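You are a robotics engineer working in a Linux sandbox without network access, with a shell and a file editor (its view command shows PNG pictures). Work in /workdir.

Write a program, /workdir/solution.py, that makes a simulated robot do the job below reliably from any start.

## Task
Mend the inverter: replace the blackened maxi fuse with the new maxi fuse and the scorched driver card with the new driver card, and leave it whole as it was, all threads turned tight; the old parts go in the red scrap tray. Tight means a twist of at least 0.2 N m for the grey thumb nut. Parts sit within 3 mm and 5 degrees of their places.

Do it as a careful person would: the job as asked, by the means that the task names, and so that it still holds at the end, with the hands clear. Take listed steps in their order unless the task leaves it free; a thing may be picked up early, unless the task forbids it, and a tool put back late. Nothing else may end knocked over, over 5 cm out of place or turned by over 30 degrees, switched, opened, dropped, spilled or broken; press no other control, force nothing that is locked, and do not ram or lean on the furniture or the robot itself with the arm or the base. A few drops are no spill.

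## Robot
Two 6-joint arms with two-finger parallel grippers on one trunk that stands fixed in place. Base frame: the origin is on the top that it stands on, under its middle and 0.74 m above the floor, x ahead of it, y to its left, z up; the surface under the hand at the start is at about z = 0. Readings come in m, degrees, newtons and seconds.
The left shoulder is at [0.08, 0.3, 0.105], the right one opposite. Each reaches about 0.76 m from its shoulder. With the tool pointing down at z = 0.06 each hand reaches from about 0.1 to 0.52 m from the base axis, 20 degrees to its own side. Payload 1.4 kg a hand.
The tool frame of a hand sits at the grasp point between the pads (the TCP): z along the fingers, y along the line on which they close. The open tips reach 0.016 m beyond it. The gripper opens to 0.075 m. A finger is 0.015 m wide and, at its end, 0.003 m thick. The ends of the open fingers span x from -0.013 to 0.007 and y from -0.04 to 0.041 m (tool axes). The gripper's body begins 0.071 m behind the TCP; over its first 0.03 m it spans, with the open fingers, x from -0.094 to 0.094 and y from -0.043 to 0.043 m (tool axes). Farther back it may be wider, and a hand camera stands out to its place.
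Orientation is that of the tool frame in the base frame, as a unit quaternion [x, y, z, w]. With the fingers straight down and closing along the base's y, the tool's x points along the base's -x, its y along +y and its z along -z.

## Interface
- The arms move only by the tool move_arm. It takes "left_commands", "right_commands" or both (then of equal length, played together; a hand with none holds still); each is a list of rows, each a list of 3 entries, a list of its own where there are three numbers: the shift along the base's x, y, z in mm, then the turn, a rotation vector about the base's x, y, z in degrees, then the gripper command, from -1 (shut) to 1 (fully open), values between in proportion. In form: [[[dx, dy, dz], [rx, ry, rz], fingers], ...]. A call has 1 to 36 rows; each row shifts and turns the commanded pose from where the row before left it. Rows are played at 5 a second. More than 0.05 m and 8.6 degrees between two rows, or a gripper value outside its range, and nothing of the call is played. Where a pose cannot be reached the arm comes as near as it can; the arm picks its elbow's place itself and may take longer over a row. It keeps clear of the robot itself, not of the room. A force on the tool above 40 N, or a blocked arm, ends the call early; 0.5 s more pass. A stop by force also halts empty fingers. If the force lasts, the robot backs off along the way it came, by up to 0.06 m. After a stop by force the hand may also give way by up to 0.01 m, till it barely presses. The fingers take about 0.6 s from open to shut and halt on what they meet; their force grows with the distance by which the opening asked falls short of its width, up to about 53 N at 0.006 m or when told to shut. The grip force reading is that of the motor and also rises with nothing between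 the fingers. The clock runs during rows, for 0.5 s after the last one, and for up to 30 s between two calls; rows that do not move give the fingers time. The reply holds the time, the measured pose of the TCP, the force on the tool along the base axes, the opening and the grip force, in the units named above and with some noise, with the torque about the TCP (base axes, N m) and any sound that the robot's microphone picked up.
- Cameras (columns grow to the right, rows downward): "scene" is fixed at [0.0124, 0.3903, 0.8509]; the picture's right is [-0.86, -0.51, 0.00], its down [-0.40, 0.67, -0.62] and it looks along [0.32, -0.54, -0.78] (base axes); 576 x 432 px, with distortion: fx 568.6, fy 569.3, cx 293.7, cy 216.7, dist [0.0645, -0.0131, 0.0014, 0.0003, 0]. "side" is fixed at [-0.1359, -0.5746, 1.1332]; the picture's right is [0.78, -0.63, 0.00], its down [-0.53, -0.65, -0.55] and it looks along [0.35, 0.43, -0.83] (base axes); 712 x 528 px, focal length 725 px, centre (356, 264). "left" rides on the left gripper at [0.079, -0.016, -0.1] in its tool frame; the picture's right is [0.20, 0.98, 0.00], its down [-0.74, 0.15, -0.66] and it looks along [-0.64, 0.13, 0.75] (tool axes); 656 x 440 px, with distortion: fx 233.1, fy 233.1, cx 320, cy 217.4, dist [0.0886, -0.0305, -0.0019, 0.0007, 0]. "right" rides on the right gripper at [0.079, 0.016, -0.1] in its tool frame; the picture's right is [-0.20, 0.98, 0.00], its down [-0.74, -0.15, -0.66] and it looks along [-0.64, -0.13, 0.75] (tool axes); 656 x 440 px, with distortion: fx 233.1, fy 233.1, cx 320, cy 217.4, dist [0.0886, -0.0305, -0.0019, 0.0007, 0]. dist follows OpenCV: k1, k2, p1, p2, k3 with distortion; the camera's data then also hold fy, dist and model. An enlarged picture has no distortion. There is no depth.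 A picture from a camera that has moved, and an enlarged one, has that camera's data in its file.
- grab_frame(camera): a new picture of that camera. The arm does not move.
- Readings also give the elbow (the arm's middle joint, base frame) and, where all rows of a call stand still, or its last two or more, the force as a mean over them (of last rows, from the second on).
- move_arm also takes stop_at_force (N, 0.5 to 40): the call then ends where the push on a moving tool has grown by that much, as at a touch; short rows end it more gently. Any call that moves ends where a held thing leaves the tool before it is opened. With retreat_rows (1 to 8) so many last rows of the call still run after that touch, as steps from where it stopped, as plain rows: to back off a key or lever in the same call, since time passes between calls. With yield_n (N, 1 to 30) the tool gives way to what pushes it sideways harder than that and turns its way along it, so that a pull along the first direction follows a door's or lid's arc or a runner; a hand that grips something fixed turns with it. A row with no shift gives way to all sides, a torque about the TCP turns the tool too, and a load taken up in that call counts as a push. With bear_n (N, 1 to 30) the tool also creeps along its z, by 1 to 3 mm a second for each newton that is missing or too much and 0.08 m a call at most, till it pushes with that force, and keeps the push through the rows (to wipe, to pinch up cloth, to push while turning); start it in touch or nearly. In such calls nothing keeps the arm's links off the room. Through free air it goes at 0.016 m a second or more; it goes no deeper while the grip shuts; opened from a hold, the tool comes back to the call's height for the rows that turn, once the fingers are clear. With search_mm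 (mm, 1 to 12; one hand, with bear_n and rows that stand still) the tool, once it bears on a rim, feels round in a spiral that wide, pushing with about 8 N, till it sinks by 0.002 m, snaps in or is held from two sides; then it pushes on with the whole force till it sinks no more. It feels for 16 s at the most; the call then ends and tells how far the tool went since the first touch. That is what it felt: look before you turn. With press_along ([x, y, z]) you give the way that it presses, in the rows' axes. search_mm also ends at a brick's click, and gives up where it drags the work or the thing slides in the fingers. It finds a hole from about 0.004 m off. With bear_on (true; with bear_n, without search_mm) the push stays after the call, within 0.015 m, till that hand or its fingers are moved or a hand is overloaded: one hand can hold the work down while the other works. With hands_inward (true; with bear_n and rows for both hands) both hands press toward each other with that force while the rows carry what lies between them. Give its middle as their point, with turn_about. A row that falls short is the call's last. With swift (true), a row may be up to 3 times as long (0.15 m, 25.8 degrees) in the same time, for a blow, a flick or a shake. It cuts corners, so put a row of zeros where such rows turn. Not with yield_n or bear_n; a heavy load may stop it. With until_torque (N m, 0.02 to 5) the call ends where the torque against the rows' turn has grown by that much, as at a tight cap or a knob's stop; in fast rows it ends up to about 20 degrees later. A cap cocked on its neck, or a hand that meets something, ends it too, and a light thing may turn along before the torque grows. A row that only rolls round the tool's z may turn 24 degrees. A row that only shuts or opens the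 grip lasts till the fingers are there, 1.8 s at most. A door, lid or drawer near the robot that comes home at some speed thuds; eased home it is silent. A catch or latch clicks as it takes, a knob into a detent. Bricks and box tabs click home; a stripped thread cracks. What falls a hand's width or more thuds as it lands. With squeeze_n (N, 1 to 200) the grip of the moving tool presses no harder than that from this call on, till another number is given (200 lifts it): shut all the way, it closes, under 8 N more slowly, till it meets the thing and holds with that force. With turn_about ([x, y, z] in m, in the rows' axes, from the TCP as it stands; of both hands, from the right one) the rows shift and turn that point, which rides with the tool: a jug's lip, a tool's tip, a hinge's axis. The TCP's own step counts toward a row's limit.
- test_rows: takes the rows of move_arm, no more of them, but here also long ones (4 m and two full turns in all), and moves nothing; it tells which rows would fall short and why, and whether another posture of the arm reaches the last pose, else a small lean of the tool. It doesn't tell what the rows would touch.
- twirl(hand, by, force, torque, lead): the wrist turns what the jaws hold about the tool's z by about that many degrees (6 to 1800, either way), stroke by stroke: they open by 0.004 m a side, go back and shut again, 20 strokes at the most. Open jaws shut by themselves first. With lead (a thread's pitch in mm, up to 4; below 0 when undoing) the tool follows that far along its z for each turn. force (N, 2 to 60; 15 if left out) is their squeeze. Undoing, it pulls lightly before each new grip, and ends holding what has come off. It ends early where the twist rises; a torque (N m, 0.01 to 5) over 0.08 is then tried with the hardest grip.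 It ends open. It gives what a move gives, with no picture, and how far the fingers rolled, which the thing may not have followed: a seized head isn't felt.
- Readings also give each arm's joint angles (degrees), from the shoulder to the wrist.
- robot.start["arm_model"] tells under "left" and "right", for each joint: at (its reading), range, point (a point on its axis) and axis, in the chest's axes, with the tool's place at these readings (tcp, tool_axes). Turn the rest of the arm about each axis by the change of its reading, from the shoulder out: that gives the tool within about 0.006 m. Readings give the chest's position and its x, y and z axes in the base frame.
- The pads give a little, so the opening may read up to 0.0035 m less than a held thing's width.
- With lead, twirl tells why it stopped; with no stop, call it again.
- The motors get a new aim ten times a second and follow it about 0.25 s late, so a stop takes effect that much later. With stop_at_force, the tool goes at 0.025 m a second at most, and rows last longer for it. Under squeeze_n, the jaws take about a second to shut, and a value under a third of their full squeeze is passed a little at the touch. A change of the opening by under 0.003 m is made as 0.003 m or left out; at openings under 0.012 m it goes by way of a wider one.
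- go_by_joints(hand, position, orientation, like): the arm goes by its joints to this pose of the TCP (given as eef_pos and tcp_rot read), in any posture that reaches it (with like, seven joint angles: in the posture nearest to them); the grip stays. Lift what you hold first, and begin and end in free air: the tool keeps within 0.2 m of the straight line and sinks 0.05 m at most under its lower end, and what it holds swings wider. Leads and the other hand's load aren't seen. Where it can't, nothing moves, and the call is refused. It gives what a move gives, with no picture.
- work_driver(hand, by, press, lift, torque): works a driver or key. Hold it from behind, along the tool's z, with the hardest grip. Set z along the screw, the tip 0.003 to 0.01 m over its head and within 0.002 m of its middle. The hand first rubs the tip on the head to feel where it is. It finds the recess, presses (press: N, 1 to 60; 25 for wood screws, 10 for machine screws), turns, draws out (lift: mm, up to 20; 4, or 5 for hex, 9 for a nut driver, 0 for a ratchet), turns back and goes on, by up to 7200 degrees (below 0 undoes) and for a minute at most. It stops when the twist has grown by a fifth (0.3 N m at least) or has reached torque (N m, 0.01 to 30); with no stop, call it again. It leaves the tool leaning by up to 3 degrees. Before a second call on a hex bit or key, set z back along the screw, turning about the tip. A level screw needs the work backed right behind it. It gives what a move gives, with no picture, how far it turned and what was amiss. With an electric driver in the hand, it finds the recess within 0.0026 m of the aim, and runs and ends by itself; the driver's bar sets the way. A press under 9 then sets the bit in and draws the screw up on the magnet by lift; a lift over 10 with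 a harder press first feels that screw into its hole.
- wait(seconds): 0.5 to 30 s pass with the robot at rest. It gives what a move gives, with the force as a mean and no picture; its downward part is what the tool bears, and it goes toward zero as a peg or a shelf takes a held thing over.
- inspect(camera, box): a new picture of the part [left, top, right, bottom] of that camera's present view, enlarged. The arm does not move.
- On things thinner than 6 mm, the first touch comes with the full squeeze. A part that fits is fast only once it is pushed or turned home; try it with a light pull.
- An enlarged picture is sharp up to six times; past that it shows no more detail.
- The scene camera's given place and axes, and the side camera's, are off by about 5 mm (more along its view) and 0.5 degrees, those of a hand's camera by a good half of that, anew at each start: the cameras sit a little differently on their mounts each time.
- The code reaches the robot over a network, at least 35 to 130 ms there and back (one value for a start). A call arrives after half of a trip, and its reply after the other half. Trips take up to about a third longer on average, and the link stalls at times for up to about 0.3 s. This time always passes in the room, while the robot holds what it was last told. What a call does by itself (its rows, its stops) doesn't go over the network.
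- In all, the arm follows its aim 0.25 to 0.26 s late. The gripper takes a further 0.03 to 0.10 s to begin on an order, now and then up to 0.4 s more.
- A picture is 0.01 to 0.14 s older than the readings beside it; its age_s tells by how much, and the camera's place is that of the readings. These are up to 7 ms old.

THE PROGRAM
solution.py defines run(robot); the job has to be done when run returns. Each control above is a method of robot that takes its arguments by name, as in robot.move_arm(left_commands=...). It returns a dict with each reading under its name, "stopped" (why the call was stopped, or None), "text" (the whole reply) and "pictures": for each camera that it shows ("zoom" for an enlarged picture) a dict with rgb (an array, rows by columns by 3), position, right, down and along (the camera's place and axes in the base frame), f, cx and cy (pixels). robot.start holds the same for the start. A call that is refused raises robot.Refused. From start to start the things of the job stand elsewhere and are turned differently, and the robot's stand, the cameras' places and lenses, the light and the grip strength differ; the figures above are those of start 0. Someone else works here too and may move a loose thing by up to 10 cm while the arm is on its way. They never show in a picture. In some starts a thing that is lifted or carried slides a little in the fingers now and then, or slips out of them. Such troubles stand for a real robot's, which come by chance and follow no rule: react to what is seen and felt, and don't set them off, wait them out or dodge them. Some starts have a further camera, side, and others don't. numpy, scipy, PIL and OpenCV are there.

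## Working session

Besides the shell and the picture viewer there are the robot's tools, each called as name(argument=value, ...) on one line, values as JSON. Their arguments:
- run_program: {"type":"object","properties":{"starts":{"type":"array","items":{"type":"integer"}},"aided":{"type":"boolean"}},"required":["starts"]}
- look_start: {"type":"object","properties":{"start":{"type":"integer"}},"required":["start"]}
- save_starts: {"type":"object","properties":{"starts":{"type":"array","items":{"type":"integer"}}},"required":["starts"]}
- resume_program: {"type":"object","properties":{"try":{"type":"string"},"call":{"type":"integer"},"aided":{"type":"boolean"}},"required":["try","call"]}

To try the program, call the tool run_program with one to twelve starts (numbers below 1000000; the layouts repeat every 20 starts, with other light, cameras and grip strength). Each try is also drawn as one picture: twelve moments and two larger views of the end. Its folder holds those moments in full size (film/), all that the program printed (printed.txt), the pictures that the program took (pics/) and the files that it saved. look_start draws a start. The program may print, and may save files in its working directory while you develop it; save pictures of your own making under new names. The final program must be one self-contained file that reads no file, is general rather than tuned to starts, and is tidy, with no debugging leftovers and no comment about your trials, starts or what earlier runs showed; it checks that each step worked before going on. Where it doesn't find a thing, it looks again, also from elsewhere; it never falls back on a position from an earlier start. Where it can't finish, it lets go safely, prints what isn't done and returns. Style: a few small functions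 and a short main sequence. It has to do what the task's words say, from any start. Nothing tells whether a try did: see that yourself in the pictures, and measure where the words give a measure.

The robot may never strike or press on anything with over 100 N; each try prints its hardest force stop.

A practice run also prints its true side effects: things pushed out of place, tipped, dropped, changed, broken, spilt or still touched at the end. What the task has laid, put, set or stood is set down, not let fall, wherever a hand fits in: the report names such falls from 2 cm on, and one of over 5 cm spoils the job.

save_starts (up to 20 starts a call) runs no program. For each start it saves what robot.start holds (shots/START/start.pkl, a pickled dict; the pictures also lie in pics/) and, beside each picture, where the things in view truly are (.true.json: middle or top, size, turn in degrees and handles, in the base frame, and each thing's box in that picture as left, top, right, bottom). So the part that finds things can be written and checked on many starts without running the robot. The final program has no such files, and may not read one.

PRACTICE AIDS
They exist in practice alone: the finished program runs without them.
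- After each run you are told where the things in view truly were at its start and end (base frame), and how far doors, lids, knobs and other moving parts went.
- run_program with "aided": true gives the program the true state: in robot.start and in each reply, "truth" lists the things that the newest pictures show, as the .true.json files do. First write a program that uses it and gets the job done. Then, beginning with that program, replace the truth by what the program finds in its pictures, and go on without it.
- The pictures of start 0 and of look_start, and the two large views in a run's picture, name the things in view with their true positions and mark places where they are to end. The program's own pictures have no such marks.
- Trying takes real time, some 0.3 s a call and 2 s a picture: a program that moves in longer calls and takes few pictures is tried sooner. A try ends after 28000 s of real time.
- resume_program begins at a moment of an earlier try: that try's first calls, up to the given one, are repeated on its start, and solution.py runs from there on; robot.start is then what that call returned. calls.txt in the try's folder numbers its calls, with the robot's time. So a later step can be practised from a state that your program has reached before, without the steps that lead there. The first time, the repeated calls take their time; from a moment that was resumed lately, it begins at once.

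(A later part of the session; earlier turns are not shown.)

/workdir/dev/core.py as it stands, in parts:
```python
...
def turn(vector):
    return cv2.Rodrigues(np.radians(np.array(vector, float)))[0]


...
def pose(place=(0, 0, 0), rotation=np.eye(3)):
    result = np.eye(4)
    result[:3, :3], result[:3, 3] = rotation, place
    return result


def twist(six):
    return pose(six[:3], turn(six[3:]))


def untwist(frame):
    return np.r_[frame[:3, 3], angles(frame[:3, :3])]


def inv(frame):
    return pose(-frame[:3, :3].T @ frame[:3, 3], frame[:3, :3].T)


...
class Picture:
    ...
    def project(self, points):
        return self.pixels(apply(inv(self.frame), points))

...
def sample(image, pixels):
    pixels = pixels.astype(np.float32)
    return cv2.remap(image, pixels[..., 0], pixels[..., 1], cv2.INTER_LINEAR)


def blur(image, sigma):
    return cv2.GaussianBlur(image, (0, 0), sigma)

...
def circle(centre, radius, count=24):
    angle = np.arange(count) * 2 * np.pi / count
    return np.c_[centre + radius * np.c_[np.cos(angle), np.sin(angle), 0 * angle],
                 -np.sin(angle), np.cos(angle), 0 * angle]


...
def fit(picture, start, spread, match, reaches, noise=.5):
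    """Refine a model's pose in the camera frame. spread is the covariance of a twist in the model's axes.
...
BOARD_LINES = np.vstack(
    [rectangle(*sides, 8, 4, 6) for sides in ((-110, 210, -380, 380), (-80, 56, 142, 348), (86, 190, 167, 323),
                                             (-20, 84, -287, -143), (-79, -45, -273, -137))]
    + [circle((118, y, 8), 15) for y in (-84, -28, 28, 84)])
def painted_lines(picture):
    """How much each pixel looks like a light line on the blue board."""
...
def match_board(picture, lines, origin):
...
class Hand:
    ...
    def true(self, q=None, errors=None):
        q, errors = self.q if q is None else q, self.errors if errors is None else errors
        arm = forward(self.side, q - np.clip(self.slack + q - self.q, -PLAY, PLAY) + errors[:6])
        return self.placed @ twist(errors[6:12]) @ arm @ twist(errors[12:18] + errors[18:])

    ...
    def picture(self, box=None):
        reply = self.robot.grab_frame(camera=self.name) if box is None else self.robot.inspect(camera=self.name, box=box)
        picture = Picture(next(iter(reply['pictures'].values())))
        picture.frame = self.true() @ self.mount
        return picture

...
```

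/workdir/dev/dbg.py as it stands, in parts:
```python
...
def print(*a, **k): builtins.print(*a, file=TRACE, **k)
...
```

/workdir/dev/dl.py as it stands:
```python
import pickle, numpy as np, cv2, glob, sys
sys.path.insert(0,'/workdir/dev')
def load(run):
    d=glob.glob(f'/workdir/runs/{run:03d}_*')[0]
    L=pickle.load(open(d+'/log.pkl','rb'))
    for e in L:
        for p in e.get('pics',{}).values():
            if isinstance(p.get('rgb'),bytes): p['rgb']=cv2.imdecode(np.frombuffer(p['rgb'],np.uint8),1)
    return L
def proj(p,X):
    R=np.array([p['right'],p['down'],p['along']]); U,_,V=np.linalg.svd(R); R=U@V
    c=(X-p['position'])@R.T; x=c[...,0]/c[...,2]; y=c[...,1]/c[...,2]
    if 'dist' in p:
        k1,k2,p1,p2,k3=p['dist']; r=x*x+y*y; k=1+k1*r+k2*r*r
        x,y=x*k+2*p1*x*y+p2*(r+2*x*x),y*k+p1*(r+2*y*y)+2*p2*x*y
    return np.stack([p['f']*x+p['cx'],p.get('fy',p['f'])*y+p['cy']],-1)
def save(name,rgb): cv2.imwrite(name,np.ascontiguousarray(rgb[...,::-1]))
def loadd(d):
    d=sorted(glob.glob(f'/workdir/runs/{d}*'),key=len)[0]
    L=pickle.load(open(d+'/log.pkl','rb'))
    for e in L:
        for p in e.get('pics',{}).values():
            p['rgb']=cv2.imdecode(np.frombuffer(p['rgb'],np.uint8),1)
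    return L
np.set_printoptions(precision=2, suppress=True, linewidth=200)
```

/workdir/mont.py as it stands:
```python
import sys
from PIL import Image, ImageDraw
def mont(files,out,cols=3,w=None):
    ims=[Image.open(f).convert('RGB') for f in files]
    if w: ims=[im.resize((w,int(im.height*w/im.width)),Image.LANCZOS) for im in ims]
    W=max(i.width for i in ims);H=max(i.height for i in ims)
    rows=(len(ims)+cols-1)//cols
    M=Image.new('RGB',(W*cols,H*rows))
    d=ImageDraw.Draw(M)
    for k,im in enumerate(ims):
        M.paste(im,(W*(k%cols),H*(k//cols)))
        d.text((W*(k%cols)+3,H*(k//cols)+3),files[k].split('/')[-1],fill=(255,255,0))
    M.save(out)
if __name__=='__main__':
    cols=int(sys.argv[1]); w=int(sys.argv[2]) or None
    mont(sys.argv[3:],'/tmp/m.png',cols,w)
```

```bash
cd /workdir && cat runs/014_start19/trace.txt | cut -c1-220; ls runs/014_start19/pics | tail -30; ls runs/013_start19/pics
```

```text
285 fix l 149 [ 0.98 -0.22 -0.52  0.16 -0.14 -0.25]
289 fix l 143 [ 0.45  0.05 -0.3   0.06 -0.02 -0.12]
296 grip l p[-23.15  29.56  57.02] z[ -0.04 -10.3 ] e[ 0.35 -0.44  0.02] [-0.36  0.01 -0.15] F [ 0.6 -3.9 -0.9] T [ 0.1  -0.06  0.05] w 8.1 54.3  
297 pull 4 l p[-22.94  29.38  57.24] z[ -0.01 -10.34] e[ 0.21 -0.17  0.22] [-0.04 -0.03  0.01] F [ 0.2 -2.4 -4.6] T [ 0.08 -0.02  0.05] w 8.1 53.8  
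[[-23.0, 30.0, 38.0, -90.0, 1]] [[1.0, 6.0, 48.0, -90.0, 0]]
298 pull 7 l p[-22.72  29.48  57.65] z[  0.04 -10.4 ] e[ 0.43 -0.08  0.63] [-0.1  -0.07  0.05] F [ 0.6 -1.9 -5.9] T [ 0.05 -0.05  0.06] w 8.1 53.9  
[[-23.0, 30.0, 38.0, -90.0, 1]] [[1.0, 6.0, 48.0, -90.0, 0]]
299 pull 10 l p[-22.59  29.43  58.24] z[  0.06 -10.54] e[ 0.56 -0.12  1.22] [-0.24 -0.08  0.09] F [ 0.9 -2.2 -8.3] T [0.03 0.02 0.07] w 8.1 54.1  
[[-23.0, 30.0, 38.0, -90.0, 0]] [[1.0, 6.0, 48.0, -90.0, 0]]
300 pull 13 l p[-22.18  29.51  61.  ] z[  0.26 -10.92] e[ 0.97 -0.05  3.98] [-0.63 -0.27  0.15] F [  0.5  -0.1 -11.1] T [ 0.02 -0.03  0.06] w 8.1 54.3  
[[-23.0, 30.0, 41.0, -90.0, 0]] [[2.0, 6.0, 50.0, -90.0, 2]]
301 pull 16 l p[-22.01  29.2   63.34] z[  0.45 -11.19] e[ 1.14 -0.36  6.33] [-0.9  -0.47  0.14] F [ -1.1   0.9 -13.7] T [0.03 0.1  0.03] w 8.1 53.9  
[[-23.0, 30.0, 43.0, -90.0, 1]] [[3.0, 6.0, 51.0, -90.0, 4]]
302 pull 19 l p[-21.83  29.07  66.09] z[  0.67 -11.43] e[ 1.32 -0.49  9.08] [-1.15 -0.7   0.14] F [ -1.3   0.6 -14.9] T [0.01 0.16 0.03] w 8.1 53.8  
[[-22.0, 30.0, 45.0, -90.0, 1]] [[4.0, 6.0, 53.0, -90.0, 5]]
312 fix l 123 [ 0.46 -1.13  0.7   0.27  0.12  0.19]
mark 313 blackened maxi fuse
322 above l p[-22.42  29.49  70.91] z[  0.75 -10.47] e[ 0.73 -0.07 13.89] [-0.17 -0.82 -0.06] F [ 4.3 -3.3 -7.7] T [ 0.15  0.38 -0.02] w 8.1 54.4  
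323 down (0, 0) l p[-22.47  29.53  64.64] z[  0.88 -10.67] e[ 0.68 -0.03  7.63] [-0.37 -0.92  0.08] F [-2.5  0.5 -5.9] T [ 0.19  0.26 -0.05] w 8.1 53.5  
[[-23.0, 30.0, 45.0, -90.0, 0]]
332 above l p[-21.73  29.4   76.26] z[  0.44 -10.92] e[ 1.42 -0.15 19.25] [-0.63 -0.52 -0.15] F [0.6 0.1 1.7] T [-0.01 -0.09 -0.03] w 8.1 53.7  
333 down (1, 0) l p[-24.06  31.31  68.36] z[  0.09 -10.53] e[-0.91  1.75 11.34] [-0.23 -0.18 -0.28] F [0.8 1.  3.4] T [ 0.06  0.03 -0.04] w 7.8 53.9  
[[-23.0, 31.0, 50.0, -90.0, 1]]
342 above l p[-21.49  30.24  71.3 ] z[ -0.29 -10.11] e[ 1.66  0.68 14.28] [0.2  0.26 0.02] F [-0.8  0.9 -3.4] T [-0.02 -0.02 -0.04] w 7.8 53.9  
343 down (2, 0) l p[-23.17  30.86  66.33] z[-0.41 -9.98] e[-0.02  1.3   9.31] [ 0.32  0.34 -0.16] F [ 2.1 -2.   5.8] T [ 0.07  0.08 -0.08] w 7.8 53.6  
[[-22.0, 31.0, 48.0, -90.0, 0]]
352 above l p[-24.6   29.65  71.32] z[ -0.13 -10.25] e[-1.45  0.09 14.3 ] [0.06 0.14 0.24] F [ 4.4 -3.6  0.4] T [0.08 0.05 0.07] w 7.8 53.6  
353 down (-1.5, 0) l p[-24.34  30.15  66.86] z[ -0.07 -10.17] e[-1.19  0.59  9.85] [ 0.13 -0.04 -0.39] F [ 1.7 -2.1  7.7] T [0.08 0.04 0.04] w 7.8 54.0  
[[-23.0, 30.0, 48.0, -90.0, 0]]
357 above l p[-23.07  31.17  72.32] z[-0.19 -9.84] e[ 0.08  1.61 15.3 ] [0.47 0.2  0.3 ] F [-2.8  5.8 -2.3] T [-0.07 -0.04 -0.06] w 7.8 53.9  
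358 down (0, 1.5) l p[-23.7   30.48  66.97] z[ -0.25 -10.16] e[-0.55  0.92  9.95] [0.15 0.23 0.08] F [ 1.7 -0.1  5.6] T [0.12 0.03 0.02] w 7.8 53.5  
[[-23.0, 30.0, 48.0, -90.0, 0]]
367 above l p[-23.44  26.79  72.55] z[ -0.11 -10.5 ] e[-0.29 -2.76 15.53] [-0.2   0.04 -0.12] F [ 4.  -4.9  2. ] T [0.07 0.09 0.01] w 7.8 53.6  
368 down (0, -3) l p[-24.02  27.3   69.57] z[  0.17 -10.61] e[-0.87 -2.26 12.56] [-0.31 -0.18  0.15] F [ 3.  -2.5  9.8] T [ 0.06  0.05 -0.06] w 7.8 54.0  
[[-23.0, 27.0, 51.0, -90.0, 1]]
379 push 2 l p[-23.58  30.53  65.6 ] z[ -0.18 -10.13] e[-0.43  0.97  8.58] [ 0.17  0.08 -0.34] F [-0.2  0.9  7.8] T [ 0.05  0.08 -0.1 ] w 7.8 54.0  
[[-23.0, 30.0, 48.0, -90.0, 0]]
380 push 6 l p[-23.63  30.68  63.42] z[ -0.2 -10.1] e[-0.48  1.12  6.4 ] [ 0.2   0.1  -0.34] F [-0.1  1.1  9.5] T [ 0.04  0.06 -0.13] w 7.8 53.9  
[[-23.0, 30.0, 45.0, -90.0, 0]]
381 push 10 l p[-24.16  30.63  62.11] z[ -0.22 -10.09] e[-1.01  1.07  5.09] [ 0.22  0.11 -0.42] F [ 1.9 -1.3 13.1] T [ 0.   -0.01 -0.17] w 7.8 54.1  
[[-23.0, 30.0, 44.0, -90.0, 0]]
382 push 14 l p[-24.56  30.44  61.  ] z[ -0.17 -10.03] e[-1.41  0.89  3.98] [ 0.27  0.04 -0.53] F [ 1.7  0.  15.5] T [ 0.    0.   -0.11] w 7.8 53.6  
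[[-23.0, 30.0, 43.0, -90.0, 0]]
383 push 18 l p[-24.53  30.54  56.76] z[-0.3  -9.85] e[-1.37  0.98 -0.26] [ 0.46  0.17 -0.53] F [ 0.6  1.5 16.9] T [-0.03 -0.09 -0.14] w 7.8 54.2  ['heard: snap']
[[-23.0, 30.0, 39.0, -90.0, 0]]
384 push 22 l p[-24.6   30.66  56.38] z[-0.31 -9.84] e[-1.45  1.1  -0.64] [ 0.47  0.18 -0.53] F [ 1.4  0.6 20.7] T [ 0.07  0.   -0.11] w 7.8 53.7  
[[-23.0, 30.0, 39.0, -90.0, 0]]
385 push 26 l p[-25.19  31.35  55.13] z[-0.46 -9.62] e[-2.04  1.8  -1.89] [ 0.69  0.33 -0.54] F [-0.5  0.5 22.9] T [ 0.06 -0.03 -0.12] w 7.8 53.7  
[[-23.0, 30.0, 39.0, -90.0, 0]]
388 out l p[-29.68  38.09  94.27] z[-2.52 -7.34] F [ -4.8   4.8 -16. ] T [0.13 0.26 0.09] w 7.8 54.4  
396 fix l 135 [ 0.95 -0.6   0.99 -0.    0.16 -0.35]
401 fix l 126 [-0.61  0.21 -1.4   0.02 -0.09 -0.07]
410 grip l p[-19.73 -22.02  78.37] z[  1.52 -10.6 ] e[ 1.77  1.98 14.37] [-0.66 -1.57 -0.12] F [-2.   1.7  4.2] T [ 0.   -0.04 -0.06] w 17.7 0.2 stopped in row 1 (left hand): the force on the tool passed its limit at 43 
411 pull 4 l p[-25.12 -21.6   79.54] z[  0.02 -10.88] e[-5.39  0.41  1.17] [-0.29  1.53  0.01] F [-0.3 -0.1  1.9] T [ 0.04  0.12 -0.04] w 0.0 41.3  
[[-31.0, -29.0, 43.0, -86.0, 6]] [[-12.0, 2.0, 49.0, -86.0, 2]]
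412 pull 7 l p[-23.54 -20.97  80.21] z[  0.61 -10.74] e[-3.81  1.05  1.83] [-0.14  0.94  0.1 ] F [ 0.2  0.7 -1.2] T [0.05 0.1  0.  ] w 0.0 41.8  
[[-32.0, -29.0, 43.0, -86.0, 4]] [[-12.0, 2.0, 49.0, -86.0, 2]]
413 pull 10 l p[-22.17 -22.57  82.18] z[  0.99 -11.08] e[-2.44 -0.55  3.81] [-0.5   0.57  0.17] F [-0.3 -0.5 -2.9] T [-0.01  0.08  0.02] w 0.0 41.3  
[[-32.0, -29.0, 43.0, -86.0, 4]] [[-12.0, 2.0, 49.0, -86.0, 2]]
414 pull 13 l p[-21.14 -24.46  89.31] z[  1.72 -12.26] e[-1.41 -2.45 10.94] [-1.7  -0.17  0.13] F [ 0.6 -0.5 -1.7] T [0.01 0.07 0.04] w 0.0 41.6  
[[-32.0, -29.0, 43.0, -86.0, 4]] [[-12.0, 2.0, 49.0, -86.0, 2]]
424 fix l 159 [ 0.07  0.25 -0.05 -0.08  0.11 -0.12]
mark 425 scorched driver card
427 above l p[-19.96 -21.78  93.28] z[  1.48 -10.21] e[-0.23  0.23 14.91] [ 0.39  0.04 -0.02] F [-1.1 -0.4  2.1] T [0.07 0.08 0.02] w 0.0 41.7  
428 down (0, 0) l p[-19.33 -21.54  81.96] z[  1.48 -10.42] e[0.4  0.48 3.59] [0.18 0.05 0.07] F [ 2.6 -3.8  1.9] T [0.08 0.01 0.06] w 0.0 41.5  
[[-32.0, -30.0, 43.0, -86.0, 3]]
437 above l p[-19.2  -21.87  93.55] z[  1.39 -10.9 ] e[ 0.53  0.15 15.18] [-0.3   0.09 -0.23] F [ 0.4 -1.2  2.5] T [ 0.05 -0.04  0.06] w 0.0 41.3  
438 down (1, 0) l p[-18.74 -21.89  85.23] z[  1.64 -10.95] e[0.99 0.12 6.86] [-0.36 -0.13 -0.07] F [2.  0.2 2.6] T [ 0.05  0.1  -0.05] w 0.0 41.7  
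[[-32.0, -30.0, 43.0, -86.0, 3]]
443 above l p[-17.66 -21.81  93.63] z[  1.62 -10.2 ] e[ 2.07  0.21 15.25] [ 0.4 -0.1  0. ] F [-1.3  1.7 -3.2] T [-0.09  0.02 -0.02] w 0.0 41.5  
444 down (2, 0) l p[-18.55 -20.47  83.86] z[  1.36 -10.15] e[1.18 1.54 5.49] [0.46 0.17 0.01] F [ 2.8 -5.8  1.3] T [ 0.1  -0.02  0.03] w 0.0 41.9  
[[-32.0, -30.0, 43.0, -86.0, 3]]
453 above l p[-20.67 -22.08  91.99] z[  1.17 -10.5 ] e[-0.94 -0.06 13.62] [0.09 0.42 0.29] F [ 3.9 -3.5  1.1] T [0.01 0.07 0.05] w 0.0 41.8  
454 down (-1.5, 0) l p[-20.71 -22.37  84.67] z[  1.2  -10.58] e[-0.98 -0.35  6.3 ] [0.02 0.37 0.2 ] F [ 3.  -4.7  2.5] T [0.04 0.06 0.03] w 0.0 41.8  
[[-32.0, -30.0, 43.0, -86.0, 3]]
461 above l p[-19.95 -20.63  93.25] z[  1.46 -10.23] e[-0.22  1.38 14.88] [ 0.38  0.02 -0.24] F [ 1.6 -3.5  0.8] T [-0.05  0.05  0.02] w 0.0 41.9  
462 down (0, 1.5) l p[-20.8  -20.43  84.59] z[  1.19 -10.34] e[-1.07  1.58  6.22] [ 0.27  0.28 -0.29] F [ 2.1 -4.9  1.9] T [ 0.09  0.02 -0.05] w 0.0 41.6  
[[-32.0, -30.0, 43.0, -86.0, 3]]
471 above l p[-18.41 -24.32  95.72] z[  1.64 -10.63] e[ 1.32 -2.3  17.35] [-0.04 -0.02  0.48] F [-1.5  1.9 -0.8] T [ 0.01  0.02 -0.02] w 0.0 41.5  
472 down (0, -3) l p[-20.18 -24.89  84.04] z[  1.5  -10.74] e[-0.45 -2.87  5.67] [-0.15  0.06  0.2 ] F [ 1.5 -0.6  1.9] T [ 0.06 -0.01  0.05] w 0.0 41.3  
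[[-32.0, -30.0, 43.0, -86.0, 3]]
483 push 2 l p[-22.2  -19.09  78.23] z[ 0.74 -9.61] e[-2.47  2.93 -0.14] [ 1.01  0.79 -0.06] F [ 2.  -5.2  2. ] T [0.08 0.   0.02] w 0.0 41.3  
[[-32.0, -30.0, 43.0, -86.0, 3]]
484 push 6 l p[-23.15 -17.41  75.71] z[ 0.49 -9.2 ] e[-3.42  4.61 -2.66] [ 1.42  1.04 -0.05] F [ 0.8 -1.9  2.8] T [ 0.08 -0.02  0.03] w 0.0 42.0  
[[-32.0, -30.0, 43.0, -86.0, 3]]
485 push 10 l p[-25.47 -14.55  71.34] z[-0.07 -8.67] e[-5.74  7.46 -7.03] [ 1.96  1.6  -0.07] F [-1.   0.6  1.7] T [ 0.08 -0.01  0.08] w 0.0 41.5  
[[-33.0, -30.0, 43.0, -86.0, 1]]
486 push 14 l p[-25.49 -13.73  65.77] z[-0.39 -8.19] e[ -5.76   8.28 -12.6 ] [2.44 1.94 0.  ] F [-0.2 -1.5  3.7] T [0.06 0.   0.05] w 0.0 41.2  
[[-34.0, -30.0, 43.0, -86.0, 2]]
487 push 18 l p[-25.31 -12.98  55.73] z[-0.96 -7.31] e[ -5.58   9.03 -22.65] [3.33 2.53 0.09] F [1.1 0.  3.3] T [0.03 0.06 0.07] w 0.0 41.5  
[[-34.0, -30.0, 43.0, -86.0, 4]]
488 push 22 l p[-25.22 -11.69  47.78] z[-1.57 -6.3 ] e[ -5.49  10.32 -30.59] [4.35 3.16 0.21] F [ 1.  -0.4  4.1] T [0.04 0.01 0.03] w 0.0 41.8  
[[-34.0, -30.0, 43.0, -86.0, 4]]
489 push 26 l p[-25.59 -10.24  41.17] z[-2.05 -5.5 ] e[ -5.86  11.78 -37.21] [5.16 3.65 0.28] F [ 1.7 -0.1  6.2] T [-0.1   0.1   0.11] w 0.0 41.5  
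[[-35.0, -30.0, 43.0, -86.0, 7]]
491 out l p[ -8.9  -32.55 135.65] z[  6.71 -18.62] F [ 1.3 -0.6 -2.4] T [-0.09  0.    0.02] w 0.0 41.7  
mark 495 empty
498 fix l 165 [-0.3   0.86  0.57  0.06  0.03 -0.1 ]
502 fix l 109 [-0.12  0.54  0.99 -0.13  0.06  0.12]
506 fix l 195 [-1.05 -0.49 -0.34  0.01  0.03 -0.07]
510 fix l 189 [ 0.42  0.14  0.96 -0.16  0.14  0.25]
452_left.json
452_left.png
476_left.json
476_left.png
477_zoom.json
477_zoom.png
552_left.json
552_left.png
553_zoom.json
553_zoom.png
554_zoom.json
554_zoom.png
556_left.json
556_left.png
557_zoom.json
557_zoom.png
558_zoom.json
558_zoom.png
560_left.json
560_left.png
561_zoom.json
561_zoom.png
562_zoom.json
562_zoom.png
565_left.json
565_left.png
566_zoom.json
566_zoom.png
567_zoom.json
567_zoom.png
253_left.json
253_left.png
254_left.json
254_left.png
255_right.json
255_right.png
258_left.json
258_left.png
259_zoom.json
259_zoom.png
261_left.json
261_left.png
262_zoom.json
262_zoom.png
264_left.json
264_left.png
265_zoom.json
265_zoom.png
266_zoom.json
266_zoom.png
271_left.json
271_left.png
280_zoom.json
280_zoom.png
282_left.json
282_left.png
285_zoom.json
285_zoom.png
290_left.json
290_left.png
294_left.json
294_left.png
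301_left.json
301_left.png
304_left.json
304_left.png
305_zoom.json
305_zoom.png
307_left.json
307_left.png
308_zoom.json
308_zoom.png
310_left.json
310_left.png
311_zoom.json
311_zoom.png
312_zoom.json
312_zoom.png
314_left.json
314_left.png
315_zoom.json
315_zoom.png
316_zoom.json
316_zoom.png
319_left.json
319_left.png
320_zoom.json
320_zoom.png
321_zoom.json
321_zoom.png
323_left.json
323_left.png
324_zoom.json
324_zoom.png
325_zoom.json
325_zoom.png
```

View /workdir/start0/pics/000_scene.png

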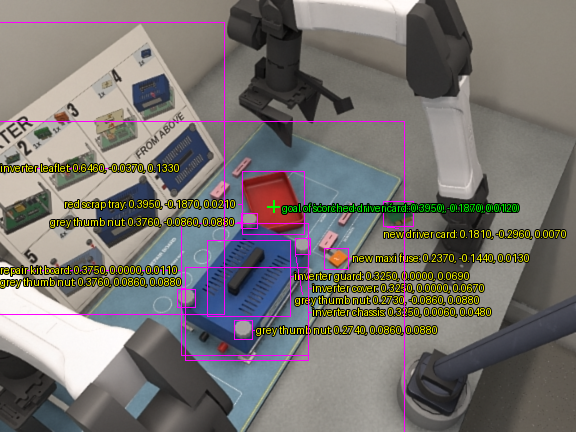

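```bash
cd /workdir && rm -f /tmp/m.png && python3 mont.py 3 656 runs/013_start19/pics/{304_left,305_zoom,308_zoom,311_zoom,312_zoom,315_zoom,316_zoom,320_zoom,321_zoom}.png
```

```text
(no output)
```

View /tmp/m.png

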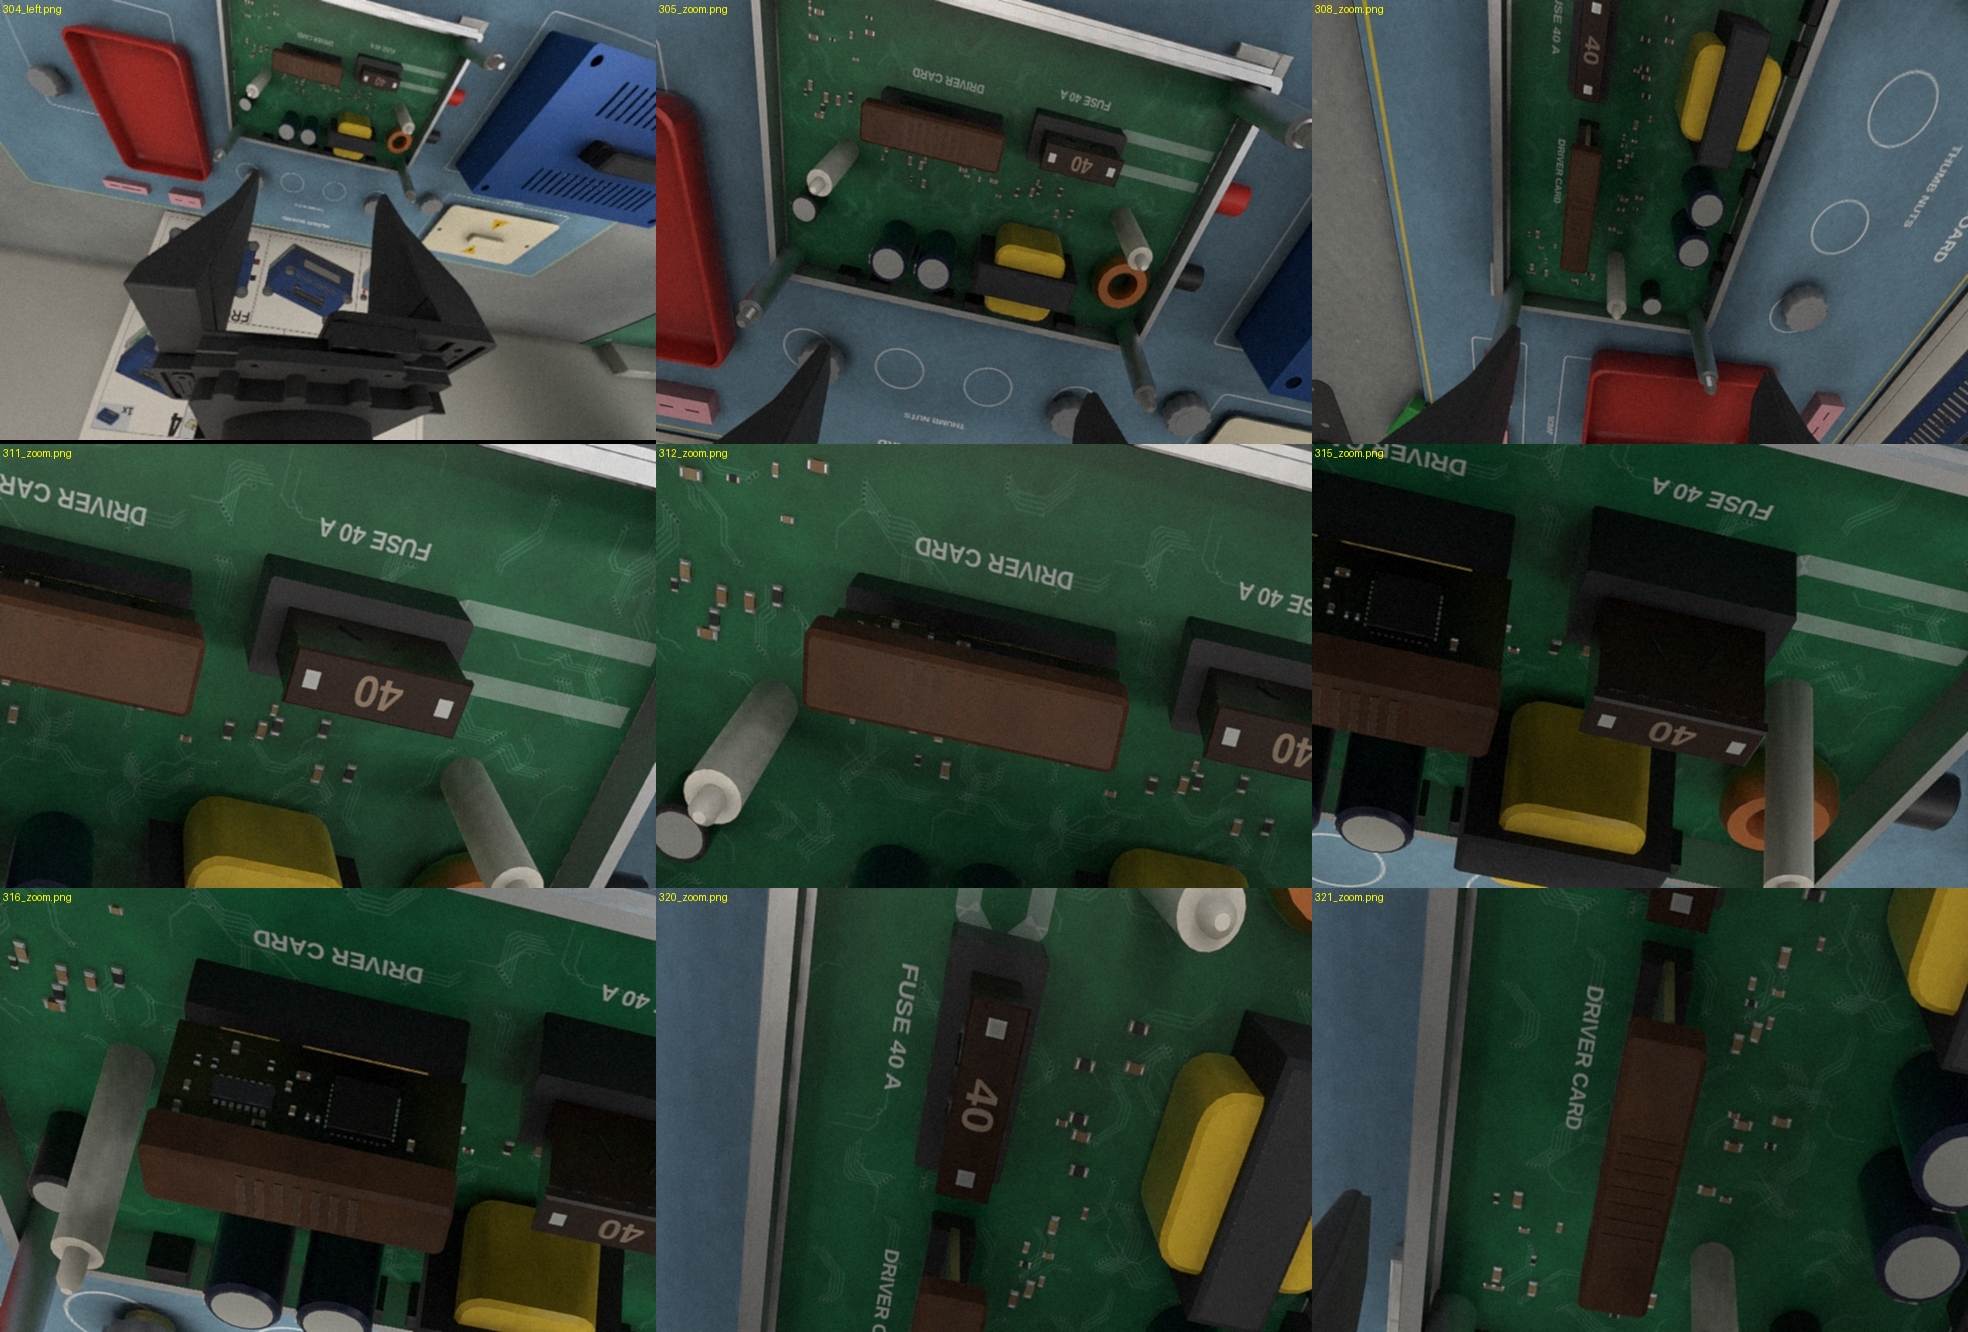

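```bash
cd /workdir && rm -f /tmp/m.png && ls shots/0 shots/0/pics && python3 mont.py 5 400 $(for i in $(seq 0 19); do echo shots/$i/pics/000_scene.png; done) && python3 -c "
import json
for t in json.load(open('shots/0/pics/000_scene.true.json')): print(t)" | cut -c1-300
```

```text
shots/0:
pics
start.pkl

shots/0/pics:
000_left.json
000_left.png
000_left.true.json
000_right.json
000_right.png
000_right.true.json
000_scene.json
000_scene.png
000_scene.true.json
000_side.json
000_side.png
000_side.true.json
time_s
things
```

View /tmp/m.png

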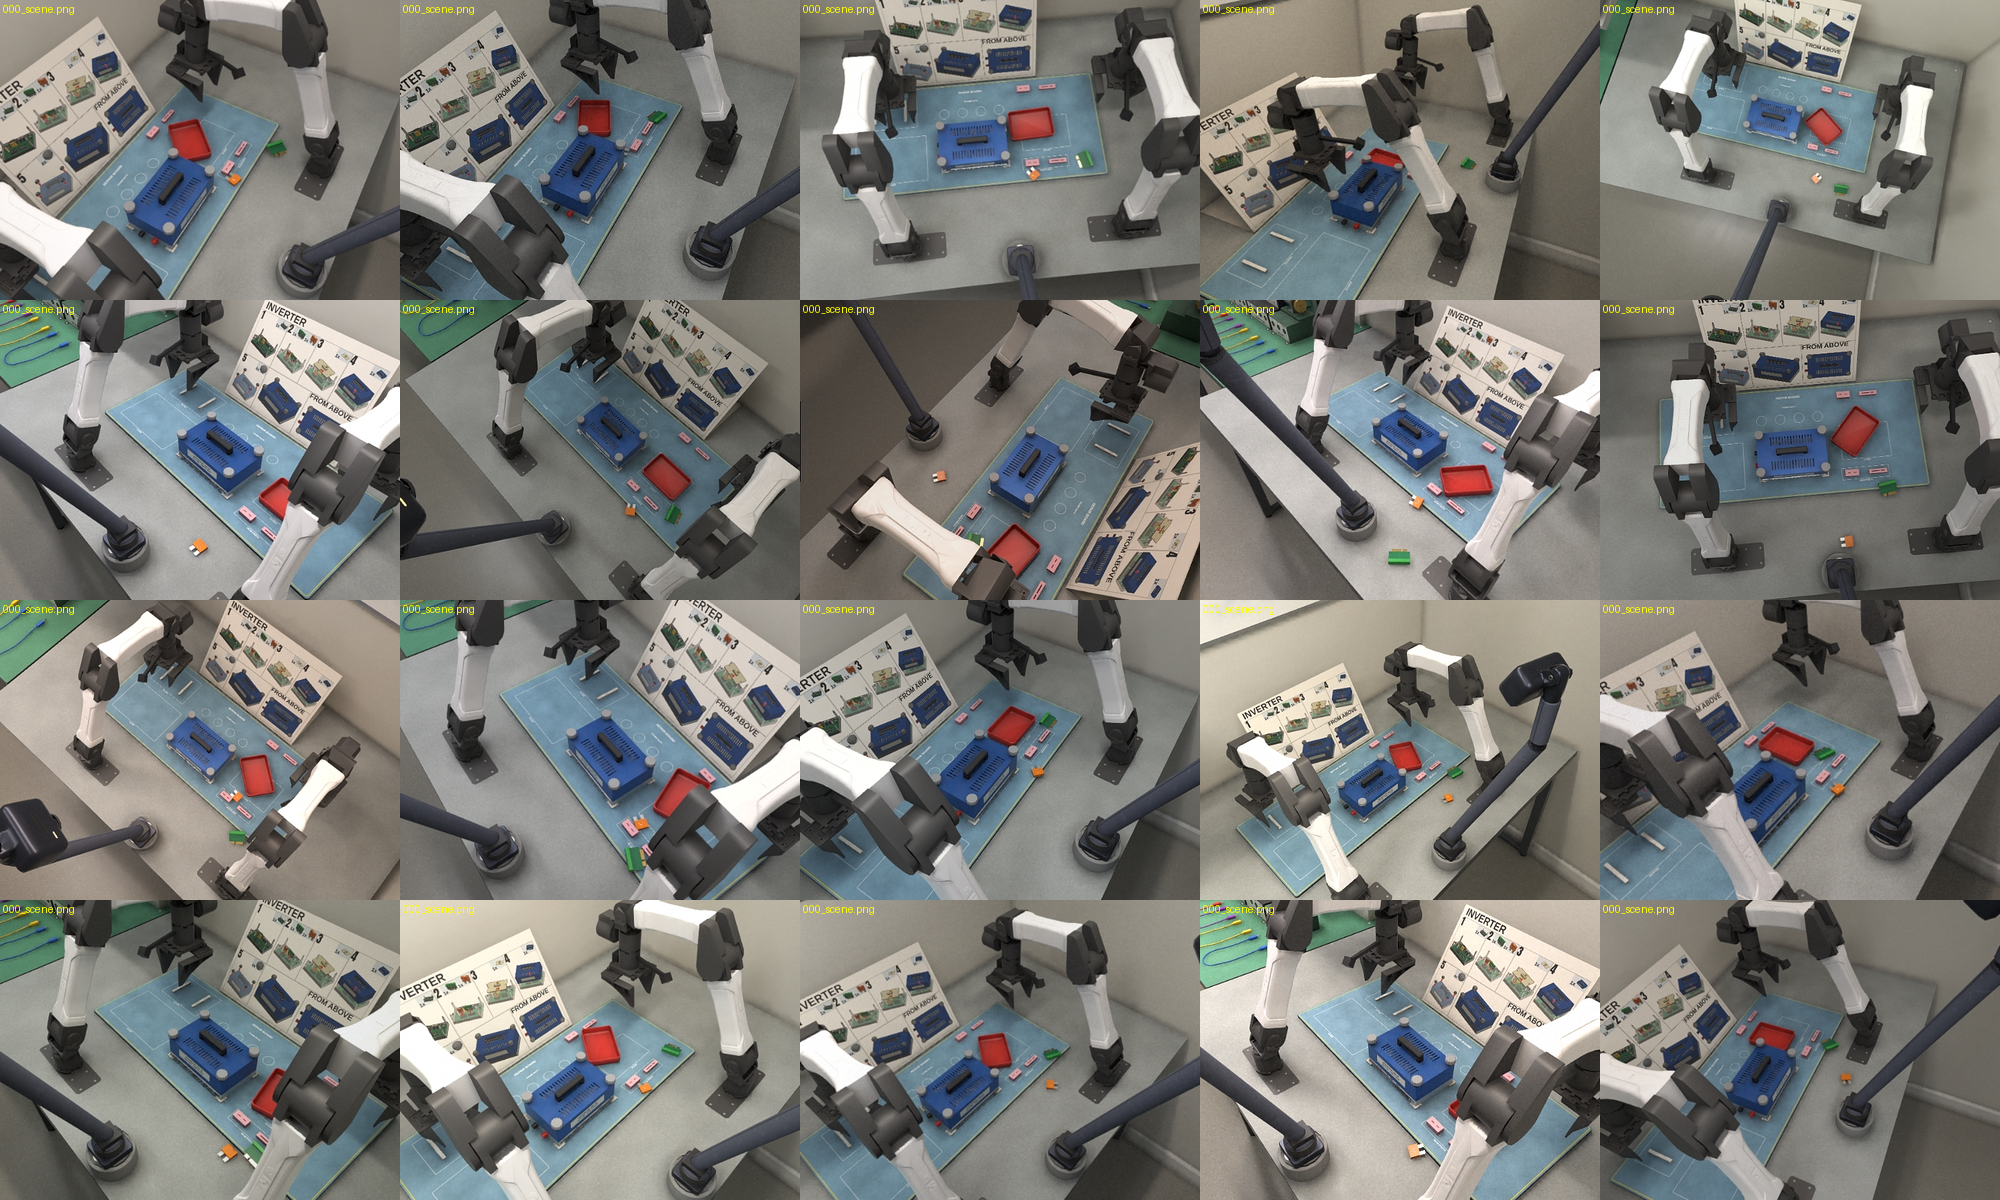

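```bash
cd /workdir
cat > dev/off.py <<'E'
import sys; sys.path.insert(0,'/workdir/dev')
from core import *
from dl import loadd, save
import pickle, json, glob
def shot(i):
    s=pickle.load(open(f'/workdir/shots/{i}/start.pkl','rb'))
    th={}
    for f in glob.glob(f'/workdir/shots/{i}/pics/*.true.json'):
        for t in json.load(open(f))['things']: th.setdefault(t['name'],t)
    return s,th
def pic(e):
    cam,d=next(iter(e['pics'].items())); p=Picture(d); name=e['kw'].get('camera')
    if name in e['hands']: h=e['hands'][name]; p.frame=h['true']@h['mount']
    return p
def draw(p,pts,col=(0,255,0),im=None,k=1):
    im=cv2.resize(p.rgb.astype(np.uint8),None,fx=k,fy=k,interpolation=cv2.INTER_CUBIC) if im is None else im
    for x,y in (p.project(pts)+.5)*k-.5:
        if abs(x)<5000 and abs(y)<5000: cv2.circle(im,(int(round(x*16)),int(round(y*16))),12,col,-1,cv2.LINE_AA,4)
    return im
def sheet(ims,cols,name='/tmp/m.png',w=None):
    if w: ims=[cv2.resize(i,(w,int(i.shape[0]*w/i.shape[1])),interpolation=cv2.INTER_AREA) for i in ims]
    H=max(i.shape[0] for i in ims);W=max(i.shape[1] for i in ims); M=np.zeros((H*((len(ims)+cols-1)//cols),W*cols,3),np.uint8)
    for k,i in enumerate(ims): M[H*(k//cols):H*(k//cols)+i.shape[0],W*(k%cols):W*(k%cols)+i.shape[1]]=i
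    save(name,M)
E
cat > /tmp/t1.py <<'E'
from off import *
import time
def plan_view(picture, image, xs, ys, height):
    grid = np.stack(np.broadcast_arrays(xs[:, None], ys, height), -1)
    return sample(image, picture.project(grid))

def find_board(picture):
    lines = painted_lines(picture)
    xs, ys = np.arange(-100, 900, 4), np.arange(-800, 900, 4)
    seen = blur(np.minimum(plan_view(picture, lines, xs, ys, 8), .2), 1)
    seen -= blur(seen, 4)
    best = (0,)
    for yaw in range(-30, 31):
        cells = np.round(BOARD_LINES[:, :3] @ turn(Z * yaw).T / 4).astype(int)[:, :2]
        low = cells.min(0)
        pattern = np.zeros(cells.max(0) - low + 1, np.float32)
        pattern[tuple((cells - low).T)] = 1
        _, score, _, (column, row) = cv2.minMaxLoc(cv2.matchTemplate(seen, pattern, cv2.TM_CCORR))
        best = max(best, (score, yaw, xs[row] - 4 * low[0], ys[column] - 4 * low[1]))
    score, yaw, x, y = best
    board = pose((x, y, 0), turn(Z * yaw))
    spread = np.diag(np.square([10, 10, 6, .6, .6, 2]))
    view = inv(picture.frame) @ board
    change, _, count = fit(picture, view, spread, match_board(picture, lines, np.eye(4)), (6, 4, 3, 2))
    return best, board @ twist(change), count
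for i in range(20):
    s,th=shot(i); c=np.array(th['inverter chassis']['centre'])*1000-[0,6,0]
    for cam in ('scene','side'):
        if cam in s['pictures']:
            t=time.time(); b,B,n=find_board(Picture(s['pictures'][cam])); print(i,cam,np.array(b),untwist(B)-np.r_[c[:2],0,0,0,0],n,'%.1f'%(time.time()-t))
E
cd dev && PYTHONPATH=/workdir/dev python3 /tmp/t1.py
```

```text
Traceback (most recent call last):
  File "/tmp/t1.py", line 1, in <module>
    from off import *
  File "/workdir/dev/off.py", line 2, in <module>
    from core import *
  File "/workdir/dev/core.py", line 1, in <module>
    import cv2
ModuleNotFoundError: No module named 'cv2'
```

```bash
cd /workdir/dev && echo $PYTHONPATH; PYTHONPATH=$PYTHONPATH:/workdir/dev python3 /tmp/t1.py
```

```text
0 scene [ 18.65   0.   332.     0.  ] [ 2.72  2.89  6.35 -0.05 -0.3   0.03] 217 0.2
0 side [ 32.04   1.   332.     4.  ] [ 3.65  2.63  1.42  0.01 -0.06  0.11] 381 0.2
1 scene [ 17.1   0.  328.  -40. ] [ 3.56  6.54 -4.49  0.1  -0.01  0.07] 242 0.2
1 side [ 17.72   0.   324.   -48.  ] [-3.14  0.99  0.06  0.12  0.02 -0.23] 195 0.2
2 scene [ 27.25   0.   320.   104.  ] [-4.86  1.78 -2.66  0.16  0.24 -0.03] 305 0.2
2 side [ 33.64   0.   320.   100.  ] [-4.82  0.87  2.52  0.11  0.34 -0.  ] 354 0.2
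3 scene [ 17.83   1.   328.   240.  ] [  2.4  -13.98  -5.13  -0.25   0.03  -0.16] 267 0.2
3 side [ 19.32   0.   336.   248.  ] [ 6.92 -3.07  5.85 -0.06 -0.13 -0.1 ] 314 0.1
4 scene [ 26.34   1.   328.   108.  ] [ 2.63  6.01  4.69 -0.01  0.1   0.4 ] 261 0.1
4 side [ 24.34   0.   320.   100.  ] [-3.87 -1.56  3.22 -0.08  0.05 -0.24] 331 0.1
5 scene [ 31.72   1.   328.    56.  ] [ 1.79  3.66  1.82 -0.03 -0.3   0.43] 288 0.1
5 side [ 23.06   0.   328.    48.  ] [-0.96 -3.79 -3.75  0.08  0.    0.22] 288 0.2
6 scene [ 27.79   0.   344.    92.  ] [14.27 -8.06  5.05 -0.48 -0.46 -0.29] 345 0.1
6 side [ 16.93   0.   328.   100.  ] [ 2.75 -0.77 -1.87 -0.18 -0.08 -0.37] 229 0.1
7 scene [ 21.71   1.   320.    44.  ] [-6.93 -3.17 -1.   -0.15  0.53  0.43] 355 0.2
7 side [ 23.9   0.  324.   56. ] [ 3.12  0.33 -6.88  0.06 -0.17 -0.08] 298 0.2
8 scene [ 24.15  -1.   280.   108.  ] [ 4.87  3.24  1.03  0.46 -0.08 -0.03] 132 0.2
8 side [ 15.65   0.   280.   104.  ] [ 2.59  4.46  0.26 -0.03 -0.27 -0.14] 280 0.2
9 scene [ 21.18   0.   320.   100.  ] [-7.82 -1.43  3.12  0.12  0.34  0.06] 278 0.2
9 side [ 22.99   0.   324.    96.  ] [-0.44 -0.16  2.92 -0.11 -0.33  0.02] 327 0.2
10 scene [ 25.41   0.   328.    60.  ] [ 2.25 10.07  1.06  0.12  0.1   0.3 ] 419 0.2
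10 side [ 36.42   0.   328.    48.  ] [ 2.67 -1.51  6.14 -0.   -0.05  0.08] 351 0.2
11 scene [ 29.22   0.   324.    56.  ] [-1.22  7.28 -3.03  0.22  0.26 -0.05] 378 0.2
11 side [ 17.59   0.   328.    48.  ] [ 1.67 -4.87 -5.75 -0.11  0.52 -0.01] 252 0.2
12 scene [ 16.48   0.   336.   -12.  ] [ 6.95 -9.41  4.3  -0.05 -0.75 -0.19] 255 0.2
12 side [ 21.51   0.   328.    -4.  ] [ 4.29  1.36  8.25 -0.25 -0.1  -0.36] 269 0.2
13 scene [ 19.07   1.   316.    -4.  ] [-14.79   0.87   9.32  -0.39   0.25  -0.02] 191 0.2
13 side [ 16.2   0.  328.   -4. ] [ 1.13 -4.52  1.23 -0.18 -0.38 -0.1 ] 264 0.2
14 scene [ 16.98   0.   276.    88.  ] [-6.73  0.34  9.72 -0.47 -0.01 -0.09] 238 0.2
14 side [ 28.96   0.   280.   104.  ] [ 3.41  2.6  -1.35  0.03 -0.13  0.13] 393 0.2
15 scene [ 23.65   0.   332.    48.  ] [ 3.07 -5.41  4.54 -0.02 -0.27 -0.13] 308 0.2
15 side [ 15.17   0.   332.    52.  ] [ 8.    2.87  1.74  0.03 -0.08  0.03] 241 0.2
16 scene [ 16.17  -1.   324.    60.  ] [ 0.74  2.95 -5.59  0.77 -0.24 -0.71] 252 0.2
16 side [ 25.43   0.   332.    56.  ] [ 3.42  1.3   7.38  0.14 -0.07 -0.24] 350 0.2
17 scene [ 22.1  -1.  332.   56. ] [ 7.47  3.52 -3.73  0.14 -0.15  0.14] 245 0.2
17 side [ 28.85   0.   324.    64.  ] [-4.52  7.44  6.09  0.4   0.12  0.3 ] 399 0.2
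18 scene [ 22.96   0.   332.    60.  ] [ 1.22  4.75  6.19  0.35 -0.29  0.01] 285 0.2
18 side [ 29.62   0.   324.    52.  ] [-0.45  1.09 -2.55 -0.06  0.05 -0.  ] 384 0.2
19 scene [ 22.47   1.   268.    16.  ] [-4.67 16.3  -1.17  0.14  0.74  0.72] 253 0.2
19 side [ 37.99   0.   276.     8.  ] [-0.36  6.61  0.67  0.23  0.06  0.07] 429 0.2
```

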